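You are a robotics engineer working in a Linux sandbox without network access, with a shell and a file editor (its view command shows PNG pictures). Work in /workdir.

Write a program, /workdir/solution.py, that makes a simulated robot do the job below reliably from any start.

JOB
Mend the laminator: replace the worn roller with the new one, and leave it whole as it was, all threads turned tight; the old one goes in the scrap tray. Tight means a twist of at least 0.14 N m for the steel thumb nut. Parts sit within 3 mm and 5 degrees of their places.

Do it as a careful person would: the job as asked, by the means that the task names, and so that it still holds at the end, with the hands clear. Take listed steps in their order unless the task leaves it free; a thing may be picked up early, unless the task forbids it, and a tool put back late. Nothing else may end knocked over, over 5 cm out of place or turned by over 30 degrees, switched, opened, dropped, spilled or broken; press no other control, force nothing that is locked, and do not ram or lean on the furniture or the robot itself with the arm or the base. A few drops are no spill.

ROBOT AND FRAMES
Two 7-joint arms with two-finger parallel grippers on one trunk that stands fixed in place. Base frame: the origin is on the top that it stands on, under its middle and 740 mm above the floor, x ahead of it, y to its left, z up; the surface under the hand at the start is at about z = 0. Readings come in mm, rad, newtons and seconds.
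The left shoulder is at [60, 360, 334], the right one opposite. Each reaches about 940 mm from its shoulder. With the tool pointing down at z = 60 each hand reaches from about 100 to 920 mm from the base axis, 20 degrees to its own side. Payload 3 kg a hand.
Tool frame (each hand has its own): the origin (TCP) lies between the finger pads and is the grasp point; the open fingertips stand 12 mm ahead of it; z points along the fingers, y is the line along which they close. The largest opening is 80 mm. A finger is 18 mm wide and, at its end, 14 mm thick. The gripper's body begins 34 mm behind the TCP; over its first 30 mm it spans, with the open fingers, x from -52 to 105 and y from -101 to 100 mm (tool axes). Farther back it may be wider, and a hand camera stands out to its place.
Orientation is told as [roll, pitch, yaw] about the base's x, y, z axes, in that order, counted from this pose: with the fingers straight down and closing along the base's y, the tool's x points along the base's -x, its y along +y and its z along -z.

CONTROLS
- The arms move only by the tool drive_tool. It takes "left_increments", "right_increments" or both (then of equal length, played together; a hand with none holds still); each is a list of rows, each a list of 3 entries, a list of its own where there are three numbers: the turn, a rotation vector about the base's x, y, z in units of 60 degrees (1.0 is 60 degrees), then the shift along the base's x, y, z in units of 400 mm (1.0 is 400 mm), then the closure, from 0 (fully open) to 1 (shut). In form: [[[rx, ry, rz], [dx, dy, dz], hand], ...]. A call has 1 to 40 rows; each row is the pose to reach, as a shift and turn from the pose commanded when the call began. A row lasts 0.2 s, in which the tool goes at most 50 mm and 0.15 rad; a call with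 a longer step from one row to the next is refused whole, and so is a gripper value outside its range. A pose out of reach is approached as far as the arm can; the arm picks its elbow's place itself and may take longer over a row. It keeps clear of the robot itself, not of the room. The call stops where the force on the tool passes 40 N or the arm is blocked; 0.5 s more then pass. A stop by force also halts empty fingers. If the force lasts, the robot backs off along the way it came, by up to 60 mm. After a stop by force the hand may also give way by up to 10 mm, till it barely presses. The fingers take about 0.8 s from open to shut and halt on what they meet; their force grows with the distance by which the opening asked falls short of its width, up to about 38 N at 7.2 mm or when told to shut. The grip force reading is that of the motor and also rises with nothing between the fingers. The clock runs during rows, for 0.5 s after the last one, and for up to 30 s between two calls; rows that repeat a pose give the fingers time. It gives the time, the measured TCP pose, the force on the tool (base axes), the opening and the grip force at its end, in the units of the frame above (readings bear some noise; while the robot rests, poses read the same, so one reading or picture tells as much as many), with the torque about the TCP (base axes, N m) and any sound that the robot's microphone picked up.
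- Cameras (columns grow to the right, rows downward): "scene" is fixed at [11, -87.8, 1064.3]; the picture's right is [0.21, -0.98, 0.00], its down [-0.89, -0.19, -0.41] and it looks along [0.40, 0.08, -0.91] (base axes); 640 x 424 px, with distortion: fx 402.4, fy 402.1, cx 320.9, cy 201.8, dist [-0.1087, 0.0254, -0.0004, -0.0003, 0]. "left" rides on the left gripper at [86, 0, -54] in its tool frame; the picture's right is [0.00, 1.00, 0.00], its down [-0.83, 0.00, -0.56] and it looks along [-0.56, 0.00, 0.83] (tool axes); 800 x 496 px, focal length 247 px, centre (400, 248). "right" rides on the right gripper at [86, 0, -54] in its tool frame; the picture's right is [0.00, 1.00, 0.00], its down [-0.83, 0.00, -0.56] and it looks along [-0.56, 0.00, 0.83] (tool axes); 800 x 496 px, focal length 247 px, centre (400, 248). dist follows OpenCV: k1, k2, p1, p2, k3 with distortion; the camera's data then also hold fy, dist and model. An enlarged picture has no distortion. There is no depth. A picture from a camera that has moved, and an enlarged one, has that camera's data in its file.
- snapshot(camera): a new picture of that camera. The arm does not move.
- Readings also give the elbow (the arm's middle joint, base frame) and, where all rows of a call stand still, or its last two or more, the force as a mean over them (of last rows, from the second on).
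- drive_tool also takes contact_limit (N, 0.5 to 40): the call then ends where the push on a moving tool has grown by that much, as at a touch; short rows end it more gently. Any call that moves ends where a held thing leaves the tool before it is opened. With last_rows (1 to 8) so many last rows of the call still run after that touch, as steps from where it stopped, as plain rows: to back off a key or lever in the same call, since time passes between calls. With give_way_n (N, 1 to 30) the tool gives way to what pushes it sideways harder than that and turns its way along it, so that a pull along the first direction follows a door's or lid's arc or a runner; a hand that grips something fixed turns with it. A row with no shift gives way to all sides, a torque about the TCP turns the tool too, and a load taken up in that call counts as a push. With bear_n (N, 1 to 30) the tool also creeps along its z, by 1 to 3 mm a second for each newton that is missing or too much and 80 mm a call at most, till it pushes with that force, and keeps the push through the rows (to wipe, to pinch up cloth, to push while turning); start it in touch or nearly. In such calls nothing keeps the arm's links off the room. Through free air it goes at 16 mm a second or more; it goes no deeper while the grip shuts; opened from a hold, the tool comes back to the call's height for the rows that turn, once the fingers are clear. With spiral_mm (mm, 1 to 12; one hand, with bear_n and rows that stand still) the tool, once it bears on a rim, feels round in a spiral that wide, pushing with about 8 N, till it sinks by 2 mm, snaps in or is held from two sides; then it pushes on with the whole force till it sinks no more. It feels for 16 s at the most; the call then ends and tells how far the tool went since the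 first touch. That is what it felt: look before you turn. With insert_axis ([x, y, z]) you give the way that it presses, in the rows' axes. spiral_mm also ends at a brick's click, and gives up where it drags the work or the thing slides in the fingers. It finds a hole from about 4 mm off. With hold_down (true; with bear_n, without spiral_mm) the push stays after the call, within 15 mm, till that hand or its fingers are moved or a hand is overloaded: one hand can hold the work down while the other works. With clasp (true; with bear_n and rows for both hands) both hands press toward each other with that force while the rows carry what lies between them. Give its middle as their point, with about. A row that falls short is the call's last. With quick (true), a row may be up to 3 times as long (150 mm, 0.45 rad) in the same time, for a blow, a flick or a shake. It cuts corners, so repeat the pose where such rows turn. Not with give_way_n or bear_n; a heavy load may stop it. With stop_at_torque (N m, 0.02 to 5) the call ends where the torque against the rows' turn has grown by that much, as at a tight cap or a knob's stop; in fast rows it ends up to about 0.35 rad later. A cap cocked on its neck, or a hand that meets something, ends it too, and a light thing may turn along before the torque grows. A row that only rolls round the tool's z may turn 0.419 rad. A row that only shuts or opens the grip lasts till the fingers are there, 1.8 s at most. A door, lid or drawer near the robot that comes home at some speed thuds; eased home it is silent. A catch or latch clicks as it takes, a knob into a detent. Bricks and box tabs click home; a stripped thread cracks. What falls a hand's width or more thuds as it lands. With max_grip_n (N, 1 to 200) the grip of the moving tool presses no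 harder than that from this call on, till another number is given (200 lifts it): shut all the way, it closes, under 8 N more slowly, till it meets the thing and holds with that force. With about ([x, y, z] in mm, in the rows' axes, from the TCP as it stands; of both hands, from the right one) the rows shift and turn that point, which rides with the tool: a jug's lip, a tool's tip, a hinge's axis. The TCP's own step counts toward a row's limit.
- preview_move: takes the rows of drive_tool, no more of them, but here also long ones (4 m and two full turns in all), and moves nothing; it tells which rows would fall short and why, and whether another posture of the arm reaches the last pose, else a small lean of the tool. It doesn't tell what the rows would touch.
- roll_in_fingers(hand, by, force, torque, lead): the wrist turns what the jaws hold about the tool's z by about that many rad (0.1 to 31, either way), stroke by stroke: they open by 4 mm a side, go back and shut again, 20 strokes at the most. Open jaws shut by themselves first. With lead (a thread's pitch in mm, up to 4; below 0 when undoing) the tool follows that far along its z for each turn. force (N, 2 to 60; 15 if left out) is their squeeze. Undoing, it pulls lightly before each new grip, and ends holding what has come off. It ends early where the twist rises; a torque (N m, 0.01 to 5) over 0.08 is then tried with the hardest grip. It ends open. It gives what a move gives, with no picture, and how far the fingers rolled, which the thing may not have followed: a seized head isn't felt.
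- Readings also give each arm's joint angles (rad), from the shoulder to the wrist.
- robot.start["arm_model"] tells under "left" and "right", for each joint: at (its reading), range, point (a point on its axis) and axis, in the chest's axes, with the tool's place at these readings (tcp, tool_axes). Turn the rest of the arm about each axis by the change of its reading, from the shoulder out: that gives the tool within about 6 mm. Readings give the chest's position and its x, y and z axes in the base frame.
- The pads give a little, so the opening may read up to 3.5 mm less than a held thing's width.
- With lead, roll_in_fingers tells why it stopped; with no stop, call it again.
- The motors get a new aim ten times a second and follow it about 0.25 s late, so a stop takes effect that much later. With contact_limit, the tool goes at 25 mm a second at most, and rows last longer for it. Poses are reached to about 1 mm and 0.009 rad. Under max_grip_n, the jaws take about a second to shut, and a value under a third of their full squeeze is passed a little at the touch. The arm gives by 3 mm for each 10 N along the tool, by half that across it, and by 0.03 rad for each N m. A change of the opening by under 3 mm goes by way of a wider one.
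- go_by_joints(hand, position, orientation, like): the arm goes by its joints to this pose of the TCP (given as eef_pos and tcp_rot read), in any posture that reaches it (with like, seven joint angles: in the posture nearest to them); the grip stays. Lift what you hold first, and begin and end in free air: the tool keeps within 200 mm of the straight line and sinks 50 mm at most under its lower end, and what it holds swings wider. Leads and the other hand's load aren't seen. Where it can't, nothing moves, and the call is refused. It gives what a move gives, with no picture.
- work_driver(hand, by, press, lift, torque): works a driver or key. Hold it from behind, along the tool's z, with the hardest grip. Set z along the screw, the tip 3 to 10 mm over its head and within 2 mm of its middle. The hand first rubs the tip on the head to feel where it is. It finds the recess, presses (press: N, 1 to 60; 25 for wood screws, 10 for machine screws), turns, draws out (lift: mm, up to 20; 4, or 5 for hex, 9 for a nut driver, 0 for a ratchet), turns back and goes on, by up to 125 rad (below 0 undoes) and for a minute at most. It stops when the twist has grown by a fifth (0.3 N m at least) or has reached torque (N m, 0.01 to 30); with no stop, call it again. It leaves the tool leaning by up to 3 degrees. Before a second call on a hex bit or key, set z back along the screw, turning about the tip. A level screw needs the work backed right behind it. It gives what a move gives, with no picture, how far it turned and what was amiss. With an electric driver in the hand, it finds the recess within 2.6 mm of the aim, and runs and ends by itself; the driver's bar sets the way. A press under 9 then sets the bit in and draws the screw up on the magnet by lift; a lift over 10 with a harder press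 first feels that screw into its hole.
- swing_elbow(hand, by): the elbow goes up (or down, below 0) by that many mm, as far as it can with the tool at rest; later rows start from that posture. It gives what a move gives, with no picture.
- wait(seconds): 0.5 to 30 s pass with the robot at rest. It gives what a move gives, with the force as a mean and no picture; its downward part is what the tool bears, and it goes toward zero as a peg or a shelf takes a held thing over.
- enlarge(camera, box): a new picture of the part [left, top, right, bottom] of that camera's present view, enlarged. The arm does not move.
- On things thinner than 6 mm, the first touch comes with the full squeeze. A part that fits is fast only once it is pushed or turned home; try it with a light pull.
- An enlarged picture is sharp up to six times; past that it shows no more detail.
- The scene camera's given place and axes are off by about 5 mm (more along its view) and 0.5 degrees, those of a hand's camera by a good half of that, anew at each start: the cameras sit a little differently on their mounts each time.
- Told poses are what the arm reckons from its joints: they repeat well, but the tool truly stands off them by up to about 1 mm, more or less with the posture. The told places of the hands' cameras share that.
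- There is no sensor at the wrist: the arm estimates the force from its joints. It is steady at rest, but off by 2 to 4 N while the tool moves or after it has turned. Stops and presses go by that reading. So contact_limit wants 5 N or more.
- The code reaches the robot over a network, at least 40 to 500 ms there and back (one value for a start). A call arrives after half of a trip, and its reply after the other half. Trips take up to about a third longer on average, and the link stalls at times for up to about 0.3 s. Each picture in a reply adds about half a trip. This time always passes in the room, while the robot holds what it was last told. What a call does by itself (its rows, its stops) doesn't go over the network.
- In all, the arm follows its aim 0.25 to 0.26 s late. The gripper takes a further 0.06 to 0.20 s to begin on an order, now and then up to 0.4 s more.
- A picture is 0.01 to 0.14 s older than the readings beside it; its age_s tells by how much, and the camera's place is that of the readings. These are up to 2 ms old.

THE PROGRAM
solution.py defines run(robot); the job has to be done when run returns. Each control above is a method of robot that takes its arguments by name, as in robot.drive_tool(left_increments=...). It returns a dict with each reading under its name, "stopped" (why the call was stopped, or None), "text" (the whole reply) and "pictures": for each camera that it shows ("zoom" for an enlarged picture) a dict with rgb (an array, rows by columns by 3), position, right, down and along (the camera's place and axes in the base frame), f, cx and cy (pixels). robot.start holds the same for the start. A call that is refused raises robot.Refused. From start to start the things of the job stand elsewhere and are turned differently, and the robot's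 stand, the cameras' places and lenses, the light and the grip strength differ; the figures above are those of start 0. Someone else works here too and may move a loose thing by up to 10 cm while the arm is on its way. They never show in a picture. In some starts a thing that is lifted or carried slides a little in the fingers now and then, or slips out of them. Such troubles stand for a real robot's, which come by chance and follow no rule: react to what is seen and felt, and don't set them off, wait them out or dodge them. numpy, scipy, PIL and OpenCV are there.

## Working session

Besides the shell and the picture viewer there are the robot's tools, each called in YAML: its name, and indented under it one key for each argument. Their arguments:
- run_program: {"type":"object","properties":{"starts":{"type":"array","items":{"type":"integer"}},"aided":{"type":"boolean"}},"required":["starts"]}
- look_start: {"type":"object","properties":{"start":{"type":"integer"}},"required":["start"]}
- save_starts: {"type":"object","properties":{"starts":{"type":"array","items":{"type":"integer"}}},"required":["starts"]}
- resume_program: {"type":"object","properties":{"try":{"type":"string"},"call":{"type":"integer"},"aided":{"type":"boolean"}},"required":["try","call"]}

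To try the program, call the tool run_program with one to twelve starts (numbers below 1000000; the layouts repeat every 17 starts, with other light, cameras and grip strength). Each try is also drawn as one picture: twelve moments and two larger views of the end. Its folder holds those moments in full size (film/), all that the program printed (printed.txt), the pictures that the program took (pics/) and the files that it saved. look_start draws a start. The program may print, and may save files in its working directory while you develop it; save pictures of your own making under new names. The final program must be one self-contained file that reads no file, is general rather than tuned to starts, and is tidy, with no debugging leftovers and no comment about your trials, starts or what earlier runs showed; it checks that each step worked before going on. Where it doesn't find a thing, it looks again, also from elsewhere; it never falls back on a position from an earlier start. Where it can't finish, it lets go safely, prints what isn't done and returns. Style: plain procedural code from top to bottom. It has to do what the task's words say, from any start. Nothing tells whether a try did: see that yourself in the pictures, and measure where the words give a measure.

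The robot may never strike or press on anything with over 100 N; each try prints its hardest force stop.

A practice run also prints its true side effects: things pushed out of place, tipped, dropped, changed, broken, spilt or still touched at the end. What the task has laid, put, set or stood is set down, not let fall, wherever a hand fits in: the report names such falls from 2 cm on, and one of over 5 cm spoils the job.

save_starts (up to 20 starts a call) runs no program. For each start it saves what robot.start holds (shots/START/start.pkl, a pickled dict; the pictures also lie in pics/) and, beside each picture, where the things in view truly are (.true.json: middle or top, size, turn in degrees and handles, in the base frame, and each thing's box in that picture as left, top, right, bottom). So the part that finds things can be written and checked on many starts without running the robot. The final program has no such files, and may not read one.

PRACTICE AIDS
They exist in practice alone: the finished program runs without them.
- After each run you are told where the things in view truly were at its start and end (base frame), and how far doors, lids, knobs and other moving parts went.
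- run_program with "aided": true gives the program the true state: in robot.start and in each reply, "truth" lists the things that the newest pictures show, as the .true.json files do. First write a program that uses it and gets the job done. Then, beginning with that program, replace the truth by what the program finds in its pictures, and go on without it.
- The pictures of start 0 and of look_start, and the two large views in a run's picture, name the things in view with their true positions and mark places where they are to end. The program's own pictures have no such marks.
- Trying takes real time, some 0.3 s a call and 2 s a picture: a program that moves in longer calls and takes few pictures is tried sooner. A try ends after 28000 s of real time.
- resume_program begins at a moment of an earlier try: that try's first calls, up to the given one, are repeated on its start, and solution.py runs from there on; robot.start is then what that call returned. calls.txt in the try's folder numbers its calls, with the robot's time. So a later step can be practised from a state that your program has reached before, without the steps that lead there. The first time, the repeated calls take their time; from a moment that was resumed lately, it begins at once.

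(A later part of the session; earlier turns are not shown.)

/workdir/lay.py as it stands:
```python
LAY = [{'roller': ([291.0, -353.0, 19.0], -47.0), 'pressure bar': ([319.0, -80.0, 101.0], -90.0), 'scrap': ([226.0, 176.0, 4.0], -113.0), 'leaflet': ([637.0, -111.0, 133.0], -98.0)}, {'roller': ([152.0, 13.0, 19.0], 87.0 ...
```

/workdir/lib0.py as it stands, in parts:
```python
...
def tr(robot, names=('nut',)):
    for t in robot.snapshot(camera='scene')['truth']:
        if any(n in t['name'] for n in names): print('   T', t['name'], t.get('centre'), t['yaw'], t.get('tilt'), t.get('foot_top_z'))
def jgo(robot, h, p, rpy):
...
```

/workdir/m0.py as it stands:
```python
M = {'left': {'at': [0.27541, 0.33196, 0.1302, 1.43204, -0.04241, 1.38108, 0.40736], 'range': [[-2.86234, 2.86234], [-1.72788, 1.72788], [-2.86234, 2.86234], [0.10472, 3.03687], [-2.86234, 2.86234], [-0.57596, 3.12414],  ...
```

View /workdir/v/a.png

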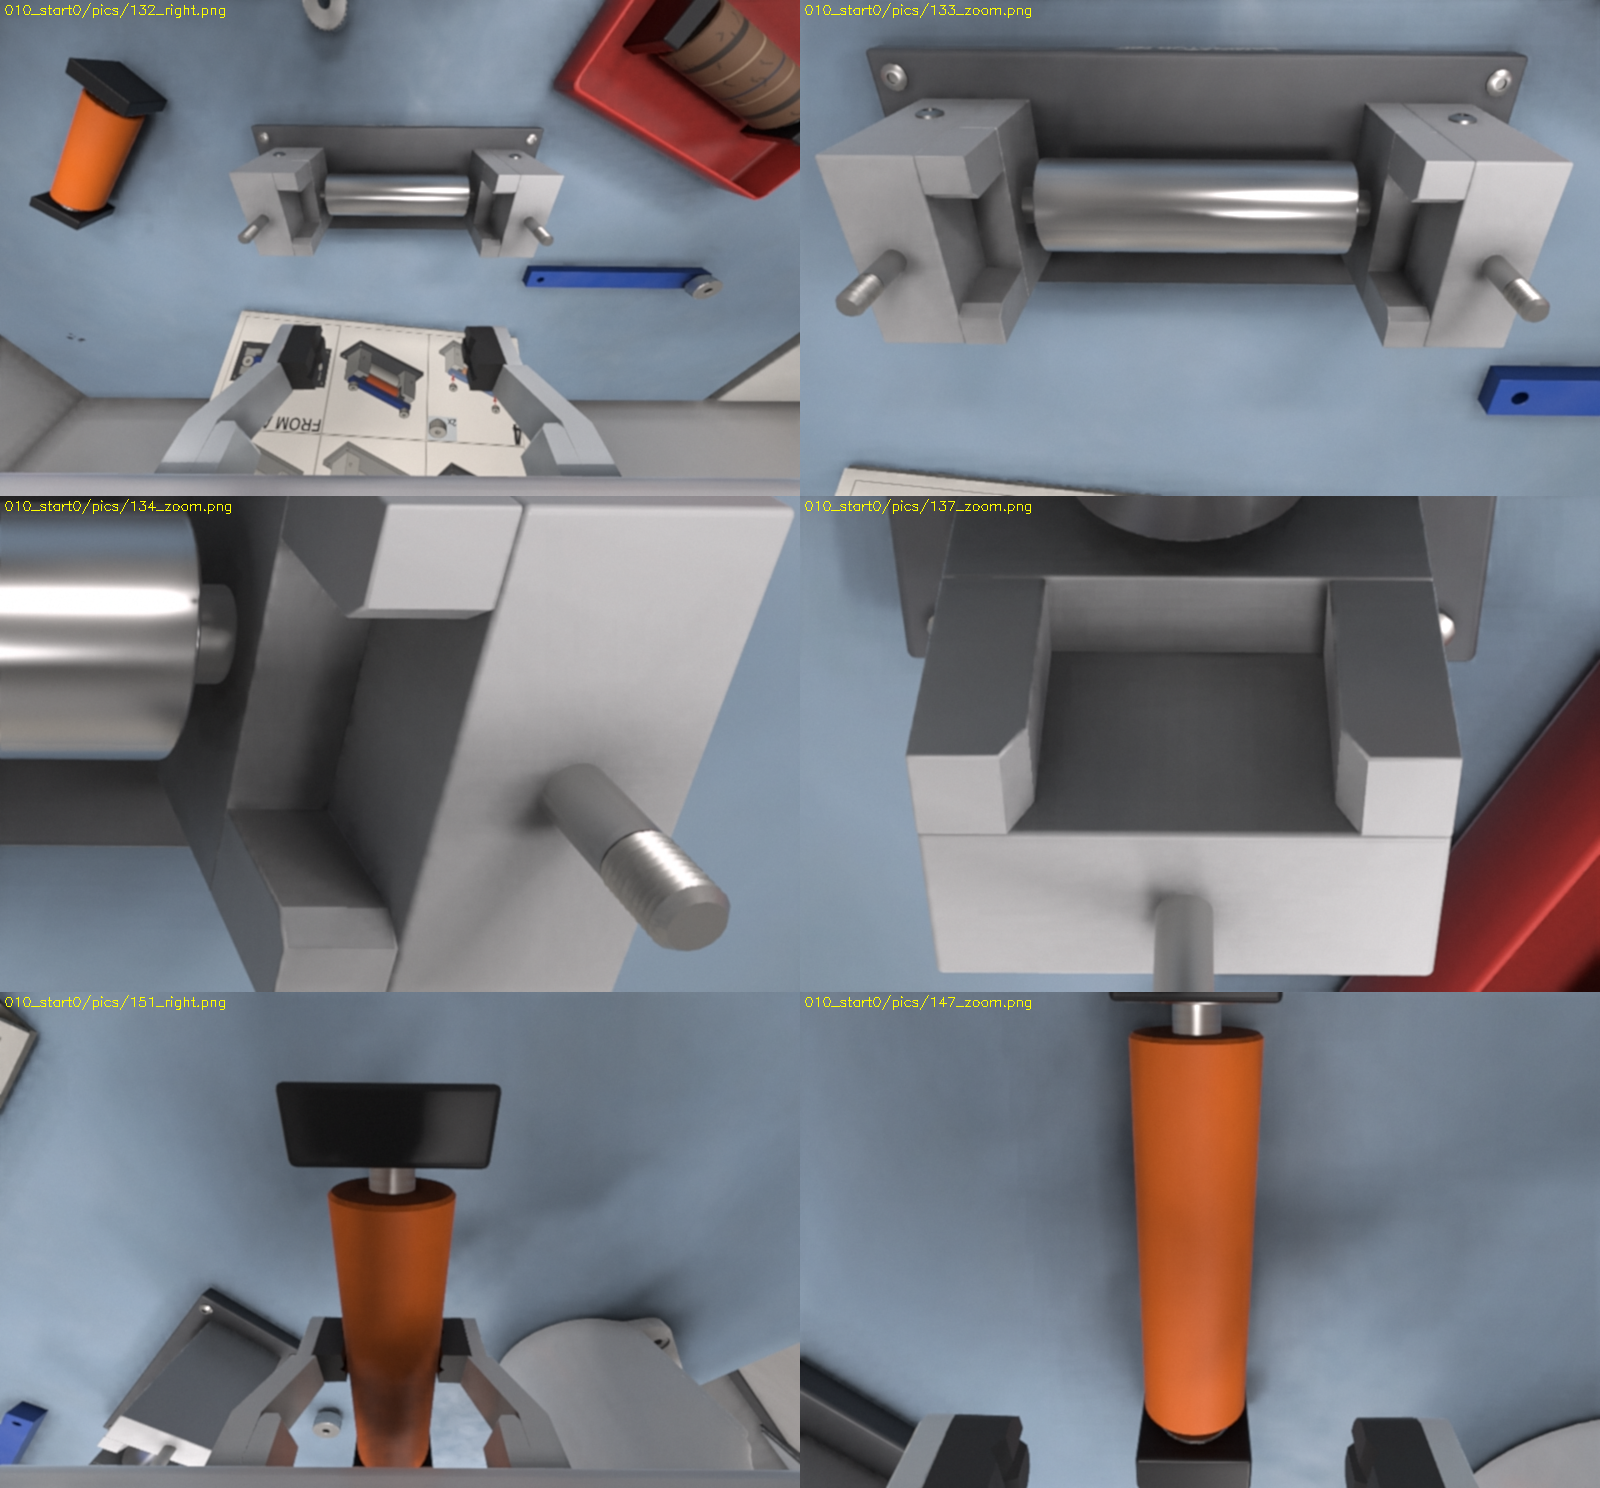

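```bash
cd /workdir && python3 -c "
from m0 import M
print(M['right']['range']); print(M['left']['range'])
import pickle,numpy as np
for s in range(17):
    st=pickle.load(open(f'shots/{s}/start.pkl','rb'))
    print(s, st['left_eef_pos'], st['right_eef_pos'], st['chest position'], np.round(st['left_tcp_rot'],2), np.round(st['right_tcp_rot'],2))
print(st.keys())
"; cat t2.py
```

```text
[[-2.86234, 2.86234], [-1.72788, 1.72788], [-2.86234, 2.86234], [0.10472, 3.03687], [-2.86234, 2.86234], [-0.57596, 3.12414], [-3.64774, 2.07694]]
[[-2.86234, 2.86234], [-1.72788, 1.72788], [-2.86234, 2.86234], [0.10472, 3.03687], [-2.86234, 2.86234], [-0.57596, 3.12414], [-3.64774, 2.07694]]
0 [673.3, 113.7, 407.1] [513.3, -369.0, 410.1] [-0.1, -0.1, 333.9] [0. 0. 0.] [ 0.  0. -0.]
1 [421.7, 360.3, 399.8] [555.9, -65.9, 328.4] [0.1, -0.0, 334.1] [ 0.  0. -0.] [ 0.  0. -0.]
2 [508.4, 243.6, 376.0] [591.1, -242.9, 342.0] [0.0, -0.1, 333.9] [0. 0. 0.] [ 0.  0. -0.]
3 [558.2, -45.6, 327.7] [415.9, -486.7, 366.4] [0.1, 0.0, 333.9] [-0. -0.  0.] [0. 0. 0.]
4 [555.0, -68.6, 319.6] [375.7, -491.9, 306.1] [0.0, 0.2, 334.0] [0. 0. 0.] [ 0. -0.  0.]
5 [483.9, 38.0, 381.5] [323.8, -407.4, 352.5] [-0.0, 0.0, 334.1] [0. 0. 0.] [0. 0. 0.]
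6 [531.4, 300.1, 406.4] [640.5, -270.2, 351.4] [-0.2, 0.1, 334.2] [ 0.  0. -0.] [0. 0. 0.]
7 [594.9, 217.8, 394.1] [493.6, -251.8, 382.3] [0.0, 0.0, 334.0] [0. 0. 0.] [ 0.  0. -0.]
8 [561.6, 413.6, 321.5] [480.1, -73.5, 373.6] [0.0, 0.1, 333.9] [-0.  0.  0.] [ 0. -0. -0.]
9 [589.7, -46.4, 331.4] [434.4, -501.5, 345.6] [-0.1, -0.2, 334.1] [0. 0. 0.] [0. 0. 0.]
10 [556.9, 56.2, 333.3] [444.8, -375.1, 364.6] [-0.3, 0.2, 333.9] [0. 0. 0.] [0. 0. 0.]
11 [521.6, 87.8, 347.8] [532.9, -400.8, 400.1] [-0.1, 0.1, 334.1] [ 0.  0. -0.] [0. 0. 0.]
12 [607.5, -37.4, 346.4] [428.7, -455.6, 358.5] [-0.0, 0.2, 333.9] [ 0.  0. -0.] [ 0.  0. -0.]
13 [527.7, 22.6, 362.5] [453.2, -496.1, 302.0] [0.1, -0.1, 334.1] [0. 0. 0.] [ 0.  0. -0.]
14 [622.4, -73.7, 305.8] [460.5, -429.6, 401.2] [-0.1, -0.0, 334.1] [ 0.  0. -0.] [0. 0. 0.]
15 [663.8, 180.7, 408.8] [509.0, -289.3, 324.1] [0.2, 0.1, 333.9] [0. 0. 0.] [0. 0. 0.]
16 [513.2, -53.6, 397.9] [425.4, -447.1, 336.1] [-0.1, 0.0, 334.0] [0. 0. 0.] [ 0.  0. -0.]
dict_keys(['stopped', 'text', 'clock', 'left_eef_pos', 'left_tcp_rot', 'left_ft_force', 'left_wrist_torque', 'left_width', 'left_finger_force', 'left_joint angles', 'left_elbow', 'right_eef_pos', 'right_tcp_rot', 'right_ft_force', 'right_wrist_torque', 'right_width', 'right_finger_force', 'right_joint angles', 'right_elbow', 'chest position', 'chest axes', 'pictures', 'arm_model'])
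for f in ('arm','move','dbg'): exec(open(f'src/{f}.py').read())
import pickle,time
from lay import LAY
def sim(hand,p,R,below=None,tag=''):
    t=time.time()
    c,ch=plan(hand,p,R,below)
    if ch is None: print(tag,'NONE'); return
    qs=np.array([S[hand]['q']]+ch)
    st=max(stray(hand,a,[b]) for a,b in zip(qs,qs[1:]))
    P,Q,_,_=forward(hand,qs)
    print(f'   {tag} {hand} cost {c:.0f} n {len(ch)} stray {st:.0f} maxdq {np.abs(np.diff(qs,axis=0)).max():.2f} j4 {qs[:,3].max():.2f} gap {clearance(hand,qs)[0].min():.0f} lean {np.degrees(np.arccos(-Q[:,2,2].max())):.0f} end {qs[-1]} {time.time()-t:.1f}s')
    S[hand].update(q=qs[-1],p=P[-1],R=Q[-1])
for s in (0,1,2,3,4,9,10,12,14):
    L=LAY[s]
    d=pickle.load(open(f'shots/{s}/start.pkl','rb')); read_arms(d)
    mid=A(*L['pressure bar'][0])*[1,1,0]; S['frame']=(mid,rot_z(rad(90)))
    print(s)
    for tag,(p,yaw),z,ln in (('worn',(mid,90),78,.14),('tray',L['scrap'],30,.14),('new',L['roller'],22,.14),('ins',(mid,90),78,.14)):
        p=A(p[0],p[1],z); hov=A(p[0],p[1],max(floor_at(p),z+60))
        o=[(plan('right',hov,tool_axes(rad(yaw+f),ln),p)[0],f) for f in (0,180)]
        sim('right',hov,tool_axes(rad(yaw+min(o)[1]),ln),p,tag)
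```

```bash
cd /workdir && mkdir -p old && cp src/*.py old/ && cat > src/arm.py <<'EOF'
import cv2
import numpy as np
from scipy import ndimage
from scipy.optimize import least_squares
from scipy.sparse import csr_matrix
from scipy.sparse.csgraph import dijkstra
from scipy.spatial import cKDTree
from scipy.spatial.distance import cdist
from scipy.spatial.transform import Rotation as Rot

HANDS = ('left', 'right')
UP = np.array([0.0, 0.0, 1.0])
DOWN = np.diag([-1.0, 1.0, -1.0])
RNG = np.random.default_rng(1)

# The arm's links (mm), and balls [x, y, z, radius] that cover the hand in its tool frame.
UPPER = np.array([82.5, 0.0, 316.0])
FORE = np.array([-82.5, 0.0, 384.0])
HAND = np.array([-88.0, 0.0, 207.0])
HAND_BALLS = np.array([[0, 0, -240, 48], [0, 0, -180, 50], [0, 0, -120, 50], [0, 0, -66, 36], [0, 72, -64, 34],
                       [0, -72, -64, 34], [45, 0, -64, 30], [84, 0, -58, 24], [0, 46, -6, 18], [0, -46, -6, 18]], float)
NO_LOAD = np.zeros((0, 4))
JOINT_WEIGHT = np.array([1, 1, 1, 1, 0.8, 0.8, 0.4])

# The map of the bench: cells of CELL mm, rows along x and columns along y.
CELL = 8.0
MAP_X, MAP_Y = np.meshgrid(np.arange(-120, 900, CELL), np.arange(-1000, 900, CELL), indexing='ij')
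MAP = np.stack([MAP_X, MAP_Y, 0 * MAP_X], -1)

# All that is known so far: the arms' state, the map and where the things are.
S = {}


class Trouble(Exception):
    """A step did not work."""


# ---------------------------------------------------------------- geometry and the arms

def rot_y(a):
    c, s, o = np.cos(a), np.sin(a), np.zeros_like(a, float)
    return np.moveaxis(np.array([[c, o, s], [o, o + 1, o], [-s, o, c]]), (0, 1), (-2, -1))


def rot_z(a):
    c, s, o = np.cos(a), np.sin(a), np.zeros_like(a, float)
    return np.moveaxis(np.array([[c, -s, o], [s, c, o], [o, o, o + 1]]), (0, 1), (-2, -1))


def turn(vector):
    return Rot.from_rotvec(vector).as_matrix()


def turn_of(R):
    return Rot.from_matrix(R).as_rotvec()


def norm(v):
    return np.linalg.norm(v, axis=-1)


def heading(v):
    return np.arctan2(v[1], v[0])


def tool_axes(yaw, lean=0.0):
    """The tool pointing down, its camera on the side opposite to yaw and raised by lean."""
    return rot_z(yaw) @ DOWN @ rot_y(lean)


def gap_to_segment(points, a, b):
    t = np.clip(((points - a) * (b - a)).sum(-1) / (((b - a) ** 2).sum(-1) + 1e-9), 0, 1)
    return norm(points - a - t[..., None] * (b - a))


def note(reply):
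    """Keep the arms' readings from a reply."""
    for hand in HANDS:
        if hand + '_eef_pos' in reply:
            S[hand].update(p=np.array(reply[hand + '_eef_pos'], float), q=np.array(reply[hand + '_joint angles'], float),
                           R=Rot.from_euler('xyz', reply[hand + '_tcp_rot']).as_matrix() @ DOWN,
                           width=reply[hand + '_width'],
                           force=np.array(reply.get(hand + '_mean force', reply[hand + '_ft_force']), float))
    return reply


def read_arms(start):
    for hand, model in start['arm_model'].items():
        side = np.sign(model['axis'][0][2])
        S[hand] = dict(shoulder=np.add(start['chest position'], model['point'][0]), range=np.array(model['range']).T,
                       signs=np.array([side, 1, side, 1, side, 1, side]), closure=0.0, load=NO_LOAD)
    note(start)


def forward(hand, q):
    """TCP, tool axes, elbow and wrist for joint angles q."""
    a = np.moveaxis(q * S[hand]['signs'], -1, 0)
    R3 = rot_z(a[0]) @ rot_y(a[1]) @ rot_z(a[2])
    R4 = R3 @ rot_y(a[3])
    R6 = R4 @ rot_z(a[4]) @ rot_y(a[5])
    elbow = S[hand]['shoulder'] + R3 @ UPPER
    wrist = elbow + R4 @ FORE
    return wrist + R6 @ HAND, R6 @ rot_z(a[6]), elbow, wrist


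def postures(hand, p, R, n=800):
    """Joint angles that reach a pose (or n poses), tried at n angles of the last joint."""
    arm = S[hand]
    a7 = np.linspace(*arm['range'][:, 6], n) * arm['signs'][6]
    swivel, flip = np.resize([1, 1, -1, -1], n), np.resize([1, -1], n)
    R6 = R @ rot_z(-a7)
    d = p - R6 @ HAND - arm['shoulder']
    lu, lf = norm(UPPER), norm(FORE)
    with np.errstate(invalid='ignore'):
        a4 = (np.arccos((norm(d) ** 2 - lu ** 2 - lf ** 2) / (2 * lu * lf))
              + np.arcsin(UPPER[0] / lu) - np.arcsin(FORE[0] / lf))
        v = rot_y(-a4) @ UPPER + FORE
        dx, dz = (d * R6[:, :, 0]).sum(1), (d * R6[:, :, 2]).sum(1)
        a6 = np.arctan2(-dx, dz) + swivel * np.arccos(v[:, 2] / np.hypot(dx, dz))
    R5 = R6 @ rot_y(-a6)
    e = np.einsum('nij,ni->nj', R5, d) * np.sign(v[:, :1])
    a5 = -np.arctan2(e[:, 1], e[:, 0])
    R3 = R5 @ rot_z(-a5) @ rot_y(-a4)
    a1 = np.arctan2(flip * R3[:, 1, 2], flip * R3[:, 0, 2])
    a2 = flip * np.arccos(np.clip(R3[:, 2, 2], -1, 1))
    a3 = np.arctan2(flip * R3[:, 2, 1], -flip * R3[:, 2, 0])
    q = np.stack([a1, a2, a3, a4, a5, (a6 + 2) % (2 * np.pi) - 2, a7], 1) * arm['signs']
    return q[((q > arm['range'][0]) & (q < arm['range'][1])).all(1)]
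EOF
cat > src/move.py <<'EOF'


# ---------------------------------------------------------------- planning and moving

def set_room(heights):
    """From heights over the map, the distance to the nearest obstacle everywhere above it."""
    solid = np.arange(0, 800, CELL) <= heights[..., None]
    S['heights'], S['room'] = heights, CELL * ndimage.distance_transform_edt(~solid)


def room_gap(points):
    cells = (np.moveaxis(points - MAP[0, 0], -1, 0) / CELL)
    return ndimage.map_coordinates(S['room'], cells, order=1, mode='nearest')


def balls(hand, q):
    """Middles and radii of balls that cover the arm, its hand and its load, from the elbow on."""
    p, R, elbow, wrist = forward(hand, q)
    own = np.r_[HAND_BALLS, S[hand]['load']]
    forearm = elbow[:, None] + np.array([0, 0.25, 0.5, 0.75, 1])[:, None] * (wrist - elbow)[:, None]
    middles = np.concatenate([forearm, p[:, None] + own[:, :3] @ R.transpose(0, 2, 1)], 1)
    return middles, np.r_[75, 65, 55, 55, 65, own[:, 3]]


def robot_gap(hand, q, middles, radii):
    """Least distance from these balls to the robot's stand, its camera post and the other arm."""
    other = HANDS[hand == 'left']
    own, far = S[hand]['shoulder'], S[other]['shoulder']
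    axle = 65 * rot_z(q[:, 0] * S[hand]['signs'][0])[:, None, :, 1]
    theirs, their_radii = balls(other, S[other]['q'][None])
    rods = [(own * [1, 1, 0], own, 80), (own - axle, own + axle, 62), (far * [1, 1, 0], far, 90), (far, theirs[0, 0], 80),
            (0 * UP, np.array([-20, 0, 1000.0]), 40), (110 * UP, np.array([50, 0, 110.0]), 35)]
    fixed = np.min([gap_to_segment(middles[:, 2:], a, b) - r for a, b, r in rods], 0) - radii[2:]
    moving = (cdist(middles.reshape(-1, 3), theirs[0]) - their_radii).min(1).reshape(len(q), len(radii)) - radii - 10
    return np.minimum(fixed.min(1), moving.min(1))


def clearance(hand, q):
    middles, radii = balls(hand, q)
    return np.minimum((room_gap(middles) - radii).min(1), robot_gap(hand, q, middles, radii))


def awkwardness(hand, q):
    """A cost for postures near a joint's end or the robot itself, twisted, or with a low or wide elbow."""
    arm = S[hand]
    spare = np.minimum(q - arm['range'][0], arm['range'][1] - q)
    middles, radii = balls(hand, q)
    elbow = middles[:, 0]
    return (np.maximum(0, 1 - spare / [0.5, 0.4, 0.5, 0.25, 0.4, 0.3, 0.6]) ** 2 @ [4, 4, 4, 30, 4, 4, 6]
            + (np.maximum(0, 50 - robot_gap(hand, q, middles, radii)) / 25) ** 2 + 0.3 * q[:, 2] ** 2 + 0.1 * q[:, 4] ** 2
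            + (np.maximum(0, 560 - elbow[:, 2]) / 80) ** 2
            + (np.maximum(0, np.abs(elbow[:, 1]) - abs(arm['shoulder'][1]) - 100) / 50) ** 2)


def straight_is_clear(hand, qa, qb):
    """Whether all joints can go evenly from qa to qb, with the tool near a straight line and about upright."""
    q = np.linspace(qa, qb, 9 + int(np.abs(qb - qa).max() / 0.05))
    p, R = forward(hand, q)[:2]
    gap = clearance(hand, q)
    return (gap.min() > min(22, gap[0], gap[-1]) - 2 and R[:, 2, 2].max() < max(-0.88, R[0, 2, 2], R[-1, 2, 2]) + 0.02
            and gap_to_segment(p, p[0], p[-1]).max() < 80 and p[:, 2].min() > min(p[0, 2], p[-1, 2]) - 20)


def goal_postures(hand, goals):
    """Postures for goals (place, axes, place to go on to or None, cost), with their costs and goal numbers."""
    found = [np.zeros((0, 9))]
    for k, (p, R, onward, extra) in enumerate(goals):
        q = postures(hand, p, R)
        q = q[(q[:, 3] < 2.89) & (clearance(hand, q) > 4)]
        cost = awkwardness(hand, q) + extra
        if onward is not None:
            then = postures(hand, onward, R)
            step = cdist(q * JOINT_WEIGHT, then * JOINT_WEIGHT, 'sqeuclidean')
            cost += (8 * step + awkwardness(hand, then)).min(1, initial=np.inf)
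        found.append(np.c_[q, cost, np.full(len(q), k)][cost < min(60, cost.min(initial=60) + 6)])
    found = np.concatenate(found)
    return found[:, :7], found[:, 7], found[:, 8].astype(int)


def find_way(hand, ends, end_costs):
    """The cheapest clear chain of postures from the present one to one of the ends, and that end's number."""
    places = np.r_[S[hand]['p'][None], forward(hand, ends)[0]]
    n = 30000
    p = RNG.uniform(places.min(0) - [130, 160, 0], places.max(0) + [160, 160, 90], (n, 3))
    q = postures(hand, p, turn(RNG.normal(0, 0.14, (n, 3))) @ tool_axes(RNG.uniform(-np.pi, np.pi, n)), n)
    q = q[(q[:, 3] < 2.85) & (clearance(hand, q) > 24)]
    q = q[awkwardness(hand, q) < 9]
    nodes = np.r_[S[hand]['q'][None], ends, q]
    toll = 1 + 0.2 * np.minimum(awkwardness(hand, nodes), 9)
    near = cKDTree(nodes[len(ends):] * JOINT_WEIGHT).query(nodes * JOINT_WEIGHT, min(24, len(q) + 1))[1] + len(ends)
    links = np.r_[np.c_[np.repeat(np.arange(len(nodes)), near.size // len(nodes)), near.ravel()],
                  np.c_[np.zeros(len(ends), int), 1 + np.arange(len(ends))]]
    a, b = np.unique(np.sort(links, 1), axis=0).T
    length = 0.1 + norm((nodes[a] - nodes[b]) * JOINT_WEIGHT) * (toll[a] + toll[b]) / 2
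    usable, tried = np.ones(len(a), bool), set()
    for _ in range(600):
        graph = csr_matrix((length[usable], (a[usable], b[usable])), (len(nodes),) * 2)
        far, before = dijkstra(graph, directed=False, indices=0, return_predecessors=True)
        total = 0.5 * far[1:len(ends) + 1] + end_costs
        if not np.isfinite(total.min()):
            break
        chain = [1 + total.argmin()]
        while chain[0]:
            chain.insert(0, before[chain[0]])
        clear = True
        for i, j in {(min(pair), max(pair)) for pair in zip(chain, chain[1:])} - tried:
            tried.add((i, j))
            if not straight_is_clear(hand, nodes[i], nodes[j]):
                usable[(a == i) & (b == j)] = clear = False
        if clear:
            return list(nodes[chain[1:]]), chain[-1] - 1
    return [], None


def travel(robot, hand, goals):
    """Go through free air to the best of several goals; gives the number of the one reached."""
    ends, costs, numbers = goal_postures(hand, goals)
    for _ in range(5 if len(ends) else 0):
        chain, end = find_way(hand, ends, costs)
        while chain:
            k = next((k for k in range(len(chain) - 1, 0, -1) if straight_is_clear(hand, S[hand]['q'], chain[k])), 0)
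            p, R = forward(hand, chain[k])[:2]
            try:
                reply = note(robot.go_by_joints(hand=hand, position=p.tolist(), like=chain[k].tolist(),
                                                orientation=Rot.from_matrix(R @ DOWN).as_euler('xyz').tolist()))
            except robot.Refused as e:
                log('REFUSED', hand, S[hand]['q'], chain[k], e)  # DEBUG
                break
            log('hop', hand, p, chain[k], 'dq %.2f' % np.abs(S[hand]['q'] - chain[k]).max(), reply['stopped'], reply['clock'])  # DEBUG
            if reply['stopped']:
                raise Trouble('the %s arm was stopped on its way: %s' % (hand, reply['stopped']))
            chain = chain[k + 1:]
            if not chain:
                return numbers[end]
    raise Trouble('the %s arm found no clear way' % hand)


def glide(robot, hand, p=None, R=None, step=25.0, **options):
    """Go straight to a pose in rows of at most step mm; what is left out stays as it is."""
    arm = S[hand]
    shift = np.zeros(3) if p is None else p - arm['p']
    spin = np.zeros(3) if R is None else turn_of(R @ arm['R'].T)
    n = int(min(40, max(1, np.ceil(norm(shift) / step), np.ceil(norm(spin) / 0.12))))
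    rows = [[(spin * k / n / (np.pi / 3)).tolist(), (shift * k / n / 400).tolist(), arm['closure']] for k in range(1, n + 1)]
    reply = note(robot.drive_tool(**{hand + '_increments': rows}, **options))
    log('glide', hand, p, '->', arm['p'], 'F', arm['force'], 'w', arm['width'], arm['q'], options, reply['stopped'], [v for k, v in reply.items() if 'reach' in k], reply['clock'])  # DEBUG
    return reply


def jaws(robot, hand, width, **options):
    S[hand]['closure'] = float(np.clip(1 - width / 80, 0, 1))
    return glide(robot, hand, **options)
EOF
cat > src/dbg.py <<'EOF'
np.set_printoptions(suppress=True, precision=2, linewidth=200)
log = print
def short(r, skip='left_'):
    return '; '.join(l for l in r['text'].split('\n') if not l.startswith((skip, 'chest'))).replace('left_','').replace('right_','')
def tr(robot, names=('nut',), cam='scene'):
    out = []
    for t in robot.snapshot(camera=cam).get('truth', []):
        if any(n in t['name'] for n in names): print('   T', t['name'], t.get('centre'), t['yaw'], t.get('tilt'), t.get('foot_top_z')); out.append(t)
    return out
def proj(c, P):
    d = np.asarray(P, float) - c['position']
    z = d @ c['along']
    return np.stack([c['cx'] + c['f'] * (d @ c['right']) / z, c['cy'] + c['f'] * (d @ c['down']) / z], -1)
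def shot(robot, h, *zz):
    c = robot.snapshot(camera=h)['pictures'][h]
    for P, rad in zz:
        u = proj(c, P); r = rad * c['f'] / np.linalg.norm(np.array(P) - c['position'])
        box = [int(max(0, u[0] - r)), int(max(0, u[1] - r * .62)), int(min(c['rgb'].shape[1], u[0] + r)), int(min(c['rgb'].shape[0], u[1] + r * .62))]
        try: robot.enlarge(camera=h, box=box)
        except robot.Refused as e: print(e)
A = lambda *a: np.array(a, float)
rad = np.radians
def resume(robot):
    r = robot.wait(seconds=0.5); r['arm_model'] = M
    read_arms(r)
def true_room(L):
    mid = A(*L['pressure bar'][0]) * [1, 1, 0]
    def box(c, yaw, hx, hy):
        d = (MAP - A(*c) * [1, 1, 0]) @ rot_z(rad(yaw))
        return (np.abs(d[..., 0]) < hx) & (np.abs(d[..., 1]) < hy), d
    H = np.zeros(MAP_X.shape)
    H[box(*L['scrap'], 118, 63)[0]] = 36
    H[box(mid, 90, 118, 40)[0]] = 90
    H[box(mid, 90, 116, 16)[0]] = 125
    m, d = box(*L['leaflet'], 214, 100)
    H[m] = np.minimum(270, 2.5 * (d[..., 1] + 100))[m]
    H[MAP_Y > mid[1] + 650] = 300
    H[(MAP_Y < mid[1] - 650) | (MAP_X > mid[0] + 464)] = 900
    set_room(H)
    return mid
ROLLER_LOAD = np.array([[x, 0, 3, 26.] for x in (-62, -30, 30, 62)])
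EOF
cat > t2.py <<'EOF'
for f in ('arm','move','dbg'): exec(open(f'src/{f}.py').read())
import pickle,time,sys
from lay import LAY
log=lambda *a:None
class R_:
    Refused=KeyError
    def __init__(s): s.qs=[]
    def go_by_joints(s,hand,position,orientation,like):
        q=np.array(like); s.qs.append(q)
        return {hand+'_eef_pos':position,hand+'_tcp_rot':orientation,hand+'_joint angles':like,hand+'_width':80,hand+'_ft_force':[0,0,0],'stopped':None,'clock':0}
def sim(hand,goals,tag=''):
    t=time.time(); r=R_(); q0=S[hand]['q']
    c=goal_postures(hand,goals)[1]
    try: k=travel(r,hand,goals)
    except Trouble as e: print('   ',tag,'NONE',len(c),'%.1f'%(time.time()-t)); return
    qs=np.array([q0]+r.qs); P=forward(hand,qs)[0]
    print(f'   {tag} k{k} c {c.min():.0f} n {len(r.qs)} len {norm(np.diff(qs,axis=0)*JOINT_WEIGHT).sum():.1f} zmax {P[1:,2].max():.0f} j4 {qs[1:,3].max():.2f} end {qs[-1]} {time.time()-t:.1f}s')
for s in map(int,sys.argv[1:]):
    L=LAY[s]
    d=pickle.load(open(f'shots/{s}/start.pkl','rb')); read_arms(d)
    mid=true_room(L)
    print(s)
    for h,y in (('right',-330),('left',330)): sim(h,[(A(400,y,520),tool_axes(0,.55),None,0)],'park')
    for tag,(p,yaw),z,hz,ln,load in (('worn',(mid,90),78,165,.14,0),('tray',L['scrap'],30,100,.14,1),('new',L['roller'],22,90,.14,0),('ins',(mid,90),78,165,.14,1)):
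        S['right']['load']=ROLLER_LOAD if load else NO_LOAD
        sim('right',[(A(p[0],p[1],hz),tool_axes(rad(yaw+f),ln),A(p[0],p[1],z),0) for f in (0,180)],tag)
EOF
python3 t2.py 0 3 4 9 10 12 2 11 2>&1 | grep -v park
```

```text
0
   worn k0 c 1 n 1 len 1.7 zmax 165 j4 2.70 end [ 0.94 -0.14 -0.1   2.7  -0.17  0.69 -0.59] 0.2s
   tray k1 c 0 n 2 len 1.3 zmax 150 j4 2.29 end [ 1.31  0.45 -0.04  2.07  0.05  0.76  0.06] 0.2s
   new k1 c 6 n 4 len 4.1 zmax 146 j4 2.79 end [ 0.63  0.08 -0.31  2.79  2.69 -0.24  1.57] 0.2s
   ins k0 c 1 n 3 len 3.1 zmax 216 j4 2.77 end [ 0.94 -0.14 -0.1   2.7  -0.17  0.69 -0.59] 0.2s
3
   worn k0 c 2 n 1 len 1.8 zmax 165 j4 2.82 end [ 0.78 -0.24 -0.02  2.82 -0.17  0.67 -0.67] 0.3s
   tray k1 c 0 n 2 len 1.3 zmax 206 j4 2.23 end [ 1.22  0.37  0.11  2.23 -0.24  0.65 -0.65] 0.2s
   new k1 c 7 n 5 len 6.1 zmax 177 j4 2.73 end [-0.95  0.37  0.92  2.59  2.62 -0.52 -2.39] 0.3s
   ins k0 c 2 n 3 len 6.1 zmax 227 j4 2.82 end [ 0.68 -0.24  0.08  2.82 -0.13  0.66 -0.7 ] 0.4s
4
   worn k1 c 12 n 5 len 8.7 zmax 382 j4 2.74 end [ 0.1  -0.05  0.44  2.63 -2.84 -0.51 -1.29] 3.9s
   tray k1 c 0 n 3 len 2.9 zmax 203 j4 2.74 end [ 0.88  0.34  0.48  2.32 -0.3   0.68  0.03] 0.2s
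   new k1 c 17 n 2 len 3.3 zmax 142 j4 2.80 end [ 1.18  0.12  0.33  2.8   2.8  -0.36 -3.42] 0.1s
   ins k1 c 12 n 1 len 2.4 zmax 165 j4 2.67 end [ 2.14 -0.43 -1.3   2.67  2.52 -0.57 -0.2 ] 0.1s
9
   worn k1 c 14 n 4 len 5.2 zmax 350 j4 2.77 end [-1.13  0.36  1.67  2.58  2.7  -0.57 -0.67] 2.7s
   tray k1 c 0 n 2 len 4.4 zmax 163 j4 2.52 end [ 1.21  0.19 -0.04  2.52 -0.13  0.56 -0.48] 0.6s
   new k1 c 12 n 4 len 6.3 zmax 188 j4 2.85 end [-1.42  0.26  0.95  2.73  2.71 -0.44 -2.5 ] 0.3s
   ins k1 c 14 n 2 len 1.6 zmax 165 j4 2.58 end [-1.13  0.36  1.67  2.58  2.7  -0.57 -0.67] 0.2s
10
   worn k0 c 2 n 1 len 1.8 zmax 165 j4 2.82 end [ 0.97 -0.25 -0.23  2.82 -0.26  0.68 -0.62] 0.2s
   tray k1 c 1 n 1 len 1.3 zmax 100 j4 1.86 end [ 1.01  0.57 -0.02  1.86 -0.09  0.82 -0.51] 0.2s
   new k0 c 5 n 5 len 5.6 zmax 180 j4 2.67 end [-0.22  0.19 -0.19  2.67 -2.72 -0.39 -2.5 ] 0.3s
   ins k0 c 2 n 2 len 3.9 zmax 165 j4 2.82 end [ 0.68 -0.24  0.07  2.82 -0.14  0.66 -0.7 ] 0.3s
12
   worn k1 c 14 n 3 len 4.5 zmax 210 j4 2.79 end [-1.13  0.36  1.67  2.58  2.7  -0.57 -0.67] 0.3s
   tray k1 c 1 n 2 len 4.5 zmax 168 j4 2.78 end [0.95 0.07 0.2  2.7  0.02 0.51 0.15] 0.4s
   new k1 c 8 n 4 len 5.1 zmax 163 j4 2.84 end [-1.27  0.09  0.13  2.79 -2.65 -0.27 -1.93] 0.3s
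   ins k1 c 14 n 2 len 3.2 zmax 165 j4 2.56 end [ 1.35  0.02 -1.06  2.56 -2.85 -0.55 -1.53] 0.2s
2
   worn k0 c 1 n 2 len 2.2 zmax 320 j4 2.58 end [ 1.21 -0.03 -0.29  2.58 -0.14  0.71 -0.53] 0.3s
   tray k0 c 0 n 2 len 1.1 zmax 203 j4 2.30 end [ 1.24  0.45 -0.03  2.08  0.19  0.7   0.78] 0.2s
   new k0 c 10 n 3 len 3.2 zmax 161 j4 2.80 end [-0.54  0.85  1.49  2.8  -1.25  0.99  0.61] 0.2s
   ins k0 c 1 n 4 len 2.5 zmax 173 j4 2.58 end [ 0.48 -0.04  0.45  2.58 -0.1   0.71 -0.56] 0.2s
11
   worn k0 c 2 n 1 len 1.7 zmax 165 j4 2.82 end [ 0.78 -0.24 -0.02  2.82 -0.18  0.67 -0.67] 0.2s
   tray k1 c 0 n 2 len 1.4 zmax 124 j4 2.17 end [ 1.27  0.41 -0.03  2.16 -0.16  0.66 -0.82] 0.2s
   new k1 c 4 n 1 len 2.2 zmax 90 j4 2.52 end [ 1.1   0.24 -0.17  2.52 -2.67 -0.33 -1.36] 0.2s
   ins k0 c 2 n 2 len 3.1 zmax 200 j4 2.82 end [ 0.78 -0.24 -0.02  2.82 -0.18  0.67 -0.67] 0.4s
```

```bash
cd /workdir && cat m0.py src/arm.py src/move.py src/dbg.py > solution.py && python3 -c "
from lay import LAY
print('L =',LAY[0])" >> solution.py && cat >> solution.py <<'EOF'
def run(robot):
    global log
    resume(robot)
    mid = true_room(L)
    h = 'right'
    S[h].update(closure=1.0, load=ROLLER_LOAD)
    goals = [(mid + [0, 0, 165], tool_axes(rad(y), .14), mid + [0, 0, 78], 0) for y in (90, -90)]
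    k = travel(robot, h, goals); R = goals[k][1]
    log = lambda *a: None
    glide(robot, h, mid + [0, 0, 116], R)
    tr(robot, ('roller',), h)
    shot(robot, h, (S[h]['p'] + R @ [80, 0, 0], 45))
    for dx, dy in ((0, 0), (0, .7), (0, 1.4), (0, 2.1), (0, -.7), (0, -1.4), (0, -2.1), (2, 0), (4, 0)):
        glide(robot, h, mid + [dx, dy, 114], R)
        r = glide(robot, h, mid + [dx, dy, 100], R, step=.8, contact_limit=7)
        print(dx, dy, S[h]['p'] - mid, S[h]['force'], r['stopped'], r['clock'])
        glide(robot, h, S[h]['p'] * [1, 1, 0] + [0, 0, 116], R)
    tr(robot, ('roller',), h)
    glide(robot, h, mid + [1, 2.5, 112], R)
    r = glide(robot, h, mid + [1, 2.5, 100], R, step=.8, contact_limit=7)
    print(S[h]['p'] - mid, S[h]['force'], r['stopped'], r['clock'])
    r = note(robot.drive_tool(right_increments=[[[0, 0, 0], [0, 0, 0], 1]] * 5, bear_n=10, spiral_mm=5, insert_axis=[0, 0, -1]))
    print(short(r))
    tr(robot, ('roller',), h)
    shot(robot, h, (S[h]['p'] + R @ [80, 0, 0], 45))
EOF
```

```text
(no output)
```

resume_program:
  try: "010_start0"
  call: 135
  aided: true

```text
start 0: the program crashed; ended at 548 s after 6 calls; force stops 0; side effects: np roller is still touched; picture: runs/013_start0/film.png
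truly, at the start (base frame, mm): roller middle [291.0, -353.0, 19.0], turned -47.0 degrees; pressure bar middle [319.0, -80.0, 101.0], turned -90.0 degrees; steel thumb nut middle [319.0, 18.0, 117.0], turned -90.0 degrees; steel thumb nut middle [319.0, -178.0, 117.0], turned -90.0 degrees; worn roller middle [319.0, -80.0, 75.0], turned -90.0 degrees; scrap top [226.0, 176.0, 4.0], turned -113.0 degrees; leaflet middle [637.0, -111.0, 133.0], turned -98.0 degrees
truly, at the end (base frame, mm): roller middle [291.0, -353.0, 104.0], turned -47.0 degrees; pressure bar middle [441.0, 199.0, 7.0], turned -90.0 degrees; steel thumb nut middle [442.0, 298.0, 23.0], turned 99.0 degrees; steel thumb nut middle [189.0, -131.0, 9.0], turned 135.0 degrees; worn roller middle [225.0, 176.0, 23.0], turned -113.0 degrees; scrap top [226.0, 176.0, 4.0], turned -113.0 degrees; leaflet middle [637.0, -111.0, 133.0], turned -98.0 degrees
REFUSED right [ 0.36  0.02 -0.06  2.79  2.7  -0.3   1.54] [ 0.27 -0.26 -0.02  2.66 -0.15  0.83 -0.86] it found no way there; nothing moved
REFUSED right [ 0.36  0.02 -0.06  2.79  2.7  -0.3   1.54] [ 2.23 -0.24 -1.64  2.84  1.85 -0.51  1.09] it found no way there; nothing moved
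REFUSED right [ 0.36  0.02 -0.06  2.79  2.7  -0.3   1.54] [-0.35 -0.3   0.57  2.71  0.12  0.8   0.  ] it found no way there; nothing moved
REFUSED right [ 0.36  0.02 -0.06  2.79  2.7  -0.3   1.54] [ 1.49 -0.1  -1.13  2.63  2.45 -0.3  -3.28] it found no way there; nothing moved
REFUSED right [ 0.36  0.02 -0.06  2.79  2.7  -0.3   1.54] [ 0.52 -0.09 -0.48  2.81 -0.12  0.52 -0.45] it found no way there; nothing moved
Traceback (most recent call last):
  File "solution.py", line 331, in run
    k = travel(robot, h, goals); R = goals[k][1]
  File "solution.py", line 264, in travel
    raise Trouble('the %s arm found no clear way' % hand)
<run_path>.Trouble: the right arm found no clear way
```

```bash
cd /workdir && cat m0.py src/arm.py src/move.py src/dbg.py > solution.py && python3 -c "
from lay import LAY
print('L =',LAY[0])" >> solution.py && cat >> solution.py <<'EOF'
def feats(h, qa, qb):
    q = np.linspace(qa, qb, 41); p, R = forward(h, q)[:2]
    t = np.linspace(0, 1, 41)[:, None]
    z = R[:, :, 2]
    ang = lambda a, b: np.degrees(np.arccos(np.clip((a * b).sum(-1), -1, 1)))
    up = R.transpose(0, 2, 1) @ UP
    return A(ang(up, up[0]).max(), ang(up[0], up[-1]), np.minimum(ang(up, up[0]), ang(up, up[-1])).max(), gap_to_segment(p, p[0], p[-1]).max(), min(p[0, 2], p[-1, 2]) - p[:, 2].min(), robot_gap(h, q, *balls(h, q)).min())
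def hop(robot, h, q):
    p, R = forward(h, q)[:2]; q0 = S[h]['q']; f = feats(h, q0, q)
    try:
        r = note(robot.go_by_joints(hand=h, position=p.tolist(), like=q.tolist(), orientation=Rot.from_matrix(R @ DOWN).as_euler('xyz').tolist())); ok = 1
    except robot.Refused as e: ok = 0
    print('OK ' if ok else 'NO ', np.round(f).astype(int), q0, q, '%.2f' % np.abs(S[h]['q'] - q).max() if ok else '')
    return ok
def run(robot):
    resume(robot)
    mid = true_room(L)
    h = 'right'
    S[h].update(closure=1.0, load=ROLLER_LOAD)
    q0 = S[h]['q']; n = 60000
    p = RNG.uniform([280, -420, 110], [420, -220, 190], (n, 3))
    q = postures(h, p, turn(RNG.normal(0, 0.1, (n, 3))) @ S[h]['R'] @ rot_z(RNG.uniform(-1, 1, n)), n)
    q = q[(q[:, 3] < 2.87) & (clearance(h, q) > 24)]
    q = q[awkwardness(h, q) < 9]
    q = q[RNG.permutation(len(q))]
    q = [a for a in q[:1500] if np.abs(a - q0).max() < 3 and straight_is_clear(h, q0, a)]
    q.sort(key=lambda a: feats(h, q0, a)[0])
    for a in q[::max(1, len(q) // 26)]:
        if hop(robot, h, a):
            if not hop(robot, h, q0): return
EOF
```

```text
(no output)
```

resume_program:
  try: "010_start0"
  call: 135
  aided: true

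```text
start 0: the program ran to its end; ended at 644 s after 47 calls; force stops 0; side effects: np roller is still touched; picture: runs/014_start0/film.png
truly, at the start (base frame, mm): roller middle [291.0, -353.0, 19.0], turned -47.0 degrees; pressure bar middle [319.0, -80.0, 101.0], turned -90.0 degrees; steel thumb nut middle [319.0, 18.0, 117.0], turned -90.0 degrees; steel thumb nut middle [319.0, -178.0, 117.0], turned -90.0 degrees; worn roller middle [319.0, -80.0, 75.0], turned -90.0 degrees; scrap top [226.0, 176.0, 4.0], turned -113.0 degrees; leaflet middle [637.0, -111.0, 133.0], turned -98.0 degrees
truly, at the end (base frame, mm): roller middle [292.0, -354.0, 103.0], turned -47.0 degrees; pressure bar middle [441.0, 199.0, 7.0], turned -90.0 degrees; steel thumb nut middle [442.0, 298.0, 23.0], turned 99.0 degrees; steel thumb nut middle [189.0, -131.0, 9.0], turned 135.0 degrees; worn roller middle [225.0, 176.0, 23.0], turned -113.0 degrees; scrap top [226.0, 176.0, 4.0], turned -113.0 degrees; leaflet middle [637.0, -111.0, 133.0], turned -98.0 degrees
2.72 -0.3   1.51] [-1.25  0.13  1.36  2.58  2.8  -0.54  0.58] 0.01
OK  [ 7  7  5  6  0 62] [-1.26  0.14  1.37  2.58  2.81 -0.54  0.58] [ 0.36  0.02 -0.06  2.79  2.7  -0.3   1.54] 0.76
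OK  [ 8  8  6 29  0 62] [-0.38  0.02  0.7   2.8   2.65 -0.3   1.61] [ 2.31 -0.21 -2.02  2.64  2.38 -0.51  1.22] 3.24
OK  [ 7  7  4 14  1 62] [-0.92  0.24  1.22  2.65  2.31 -0.53  1.29] [ 0.36  0.02 -0.06  2.79  2.7  -0.3   1.54] 0.60
NO  [ 6  5  2 14  1 51] [-0.23  0.02  0.55  2.8   2.66 -0.3   1.59] [-1.72  0.18  1.94  2.78  2.52 -0.51  1.4 ] 
OK  [ 8  8  4  5  0 62] [-0.23  0.02  0.55  2.8   2.66 -0.3   1.59] [-0.83 -0.09  1.45  2.73  2.65 -0.38  1.89] 0.08
OK  [ 8  8  4  4  0 62] [-0.76 -0.09  1.37  2.74  2.64 -0.38  1.88] [ 0.36  0.02 -0.06  2.79  2.7  -0.3   1.54] 0.67
OK  [ 9  9  5  8  0 62] [-0.31  0.01  0.61  2.8   2.68 -0.3   1.56] [ 1.79  0.1  -1.57  2.58  2.83 -0.42  0.91] 0.05
OK  [ 9  9  4  6  0 62] [ 1.81  0.09 -1.58  2.58  2.79 -0.43  0.96] [ 0.36  0.02 -0.06  2.79  2.7  -0.3   1.54] 0.50
NO  [11  5  6 27  5 45] [ 0.85  0.02 -0.56  2.79  2.74 -0.3   1.49] [-2.31  0.19  2.46  2.76  2.75 -0.52  0.67] 
NO  [ 8  7  6 43  0 62] [ 0.85  0.02 -0.56  2.79  2.74 -0.3   1.49] [ 2.   -0.46 -1.86  2.49  2.38 -0.53  0.89] 
NO  [11 11  7 23 20 62] [ 0.85  0.02 -0.56  2.79  2.74 -0.3   1.49] [-1.72  0.31  2.02  2.74  2.39 -0.39  1.55] 
OK  [11 11  6  4  0 62] [ 0.85  0.02 -0.56  2.79  2.74 -0.3   1.49] [-0.88 -0.08  1.32  2.81  2.3  -0.26  1.96] 0.06
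OK  [11 11  5  1  0 62] [-0.82 -0.08  1.27  2.81  2.28 -0.26  1.99] [ 0.36  0.02 -0.06  2.79  2.7  -0.3   1.54] 0.60
OK  [11 11  6  4  0 62] [-0.23  0.01  0.55  2.8   2.66 -0.29  1.59] [-0.89 -0.09  1.17  2.74  2.56 -0.31  1.01] 0.05
OK  [11 11  6  7  0 62] [-0.84 -0.09  1.12  2.74  2.54 -0.3   1.04] [ 0.36  0.02 -0.06  2.79  2.7  -0.3   1.54] 0.32
OK  [12 12  6  3  0 62] [ 0.05  0.02  0.26  2.8   2.68 -0.3   1.58] [ 0.26 -0.18  0.03  2.82  2.59 -0.23  1.36] 0.16
OK  [12 12  6  3  0 62] [ 0.15 -0.18  0.1   2.8   2.71 -0.23  1.21] [ 0.36  0.02 -0.06  2.79  2.7  -0.3   1.54] 0.27
NO  [13 13  7 30  0 62] [ 0.1   0.02  0.21  2.8   2.68 -0.3   1.57] [ 1.69 -0.28 -1.41  2.67  2.81 -0.55  1.01] 
OK  [13  9  5 20 11 52] [ 0.1   0.02  0.21  2.8   2.68 -0.3   1.57] [-1.02  0.34  1.49  2.77  2.23 -0.57  1.23] 0.02
OK  [ 9  9  6 23 13 50] [-1.02  0.33  1.49  2.77  2.26 -0.56  1.21] [ 0.36  0.02 -0.06  2.79  2.7  -0.3   1.54] 0.74
NO  [17 17 12 43  0 52] [-0.36  0.02  0.68  2.8   2.66 -0.3   1.59] [ 1.72 -0.28 -1.35  2.78  2.44 -0.27  2.  ]
```

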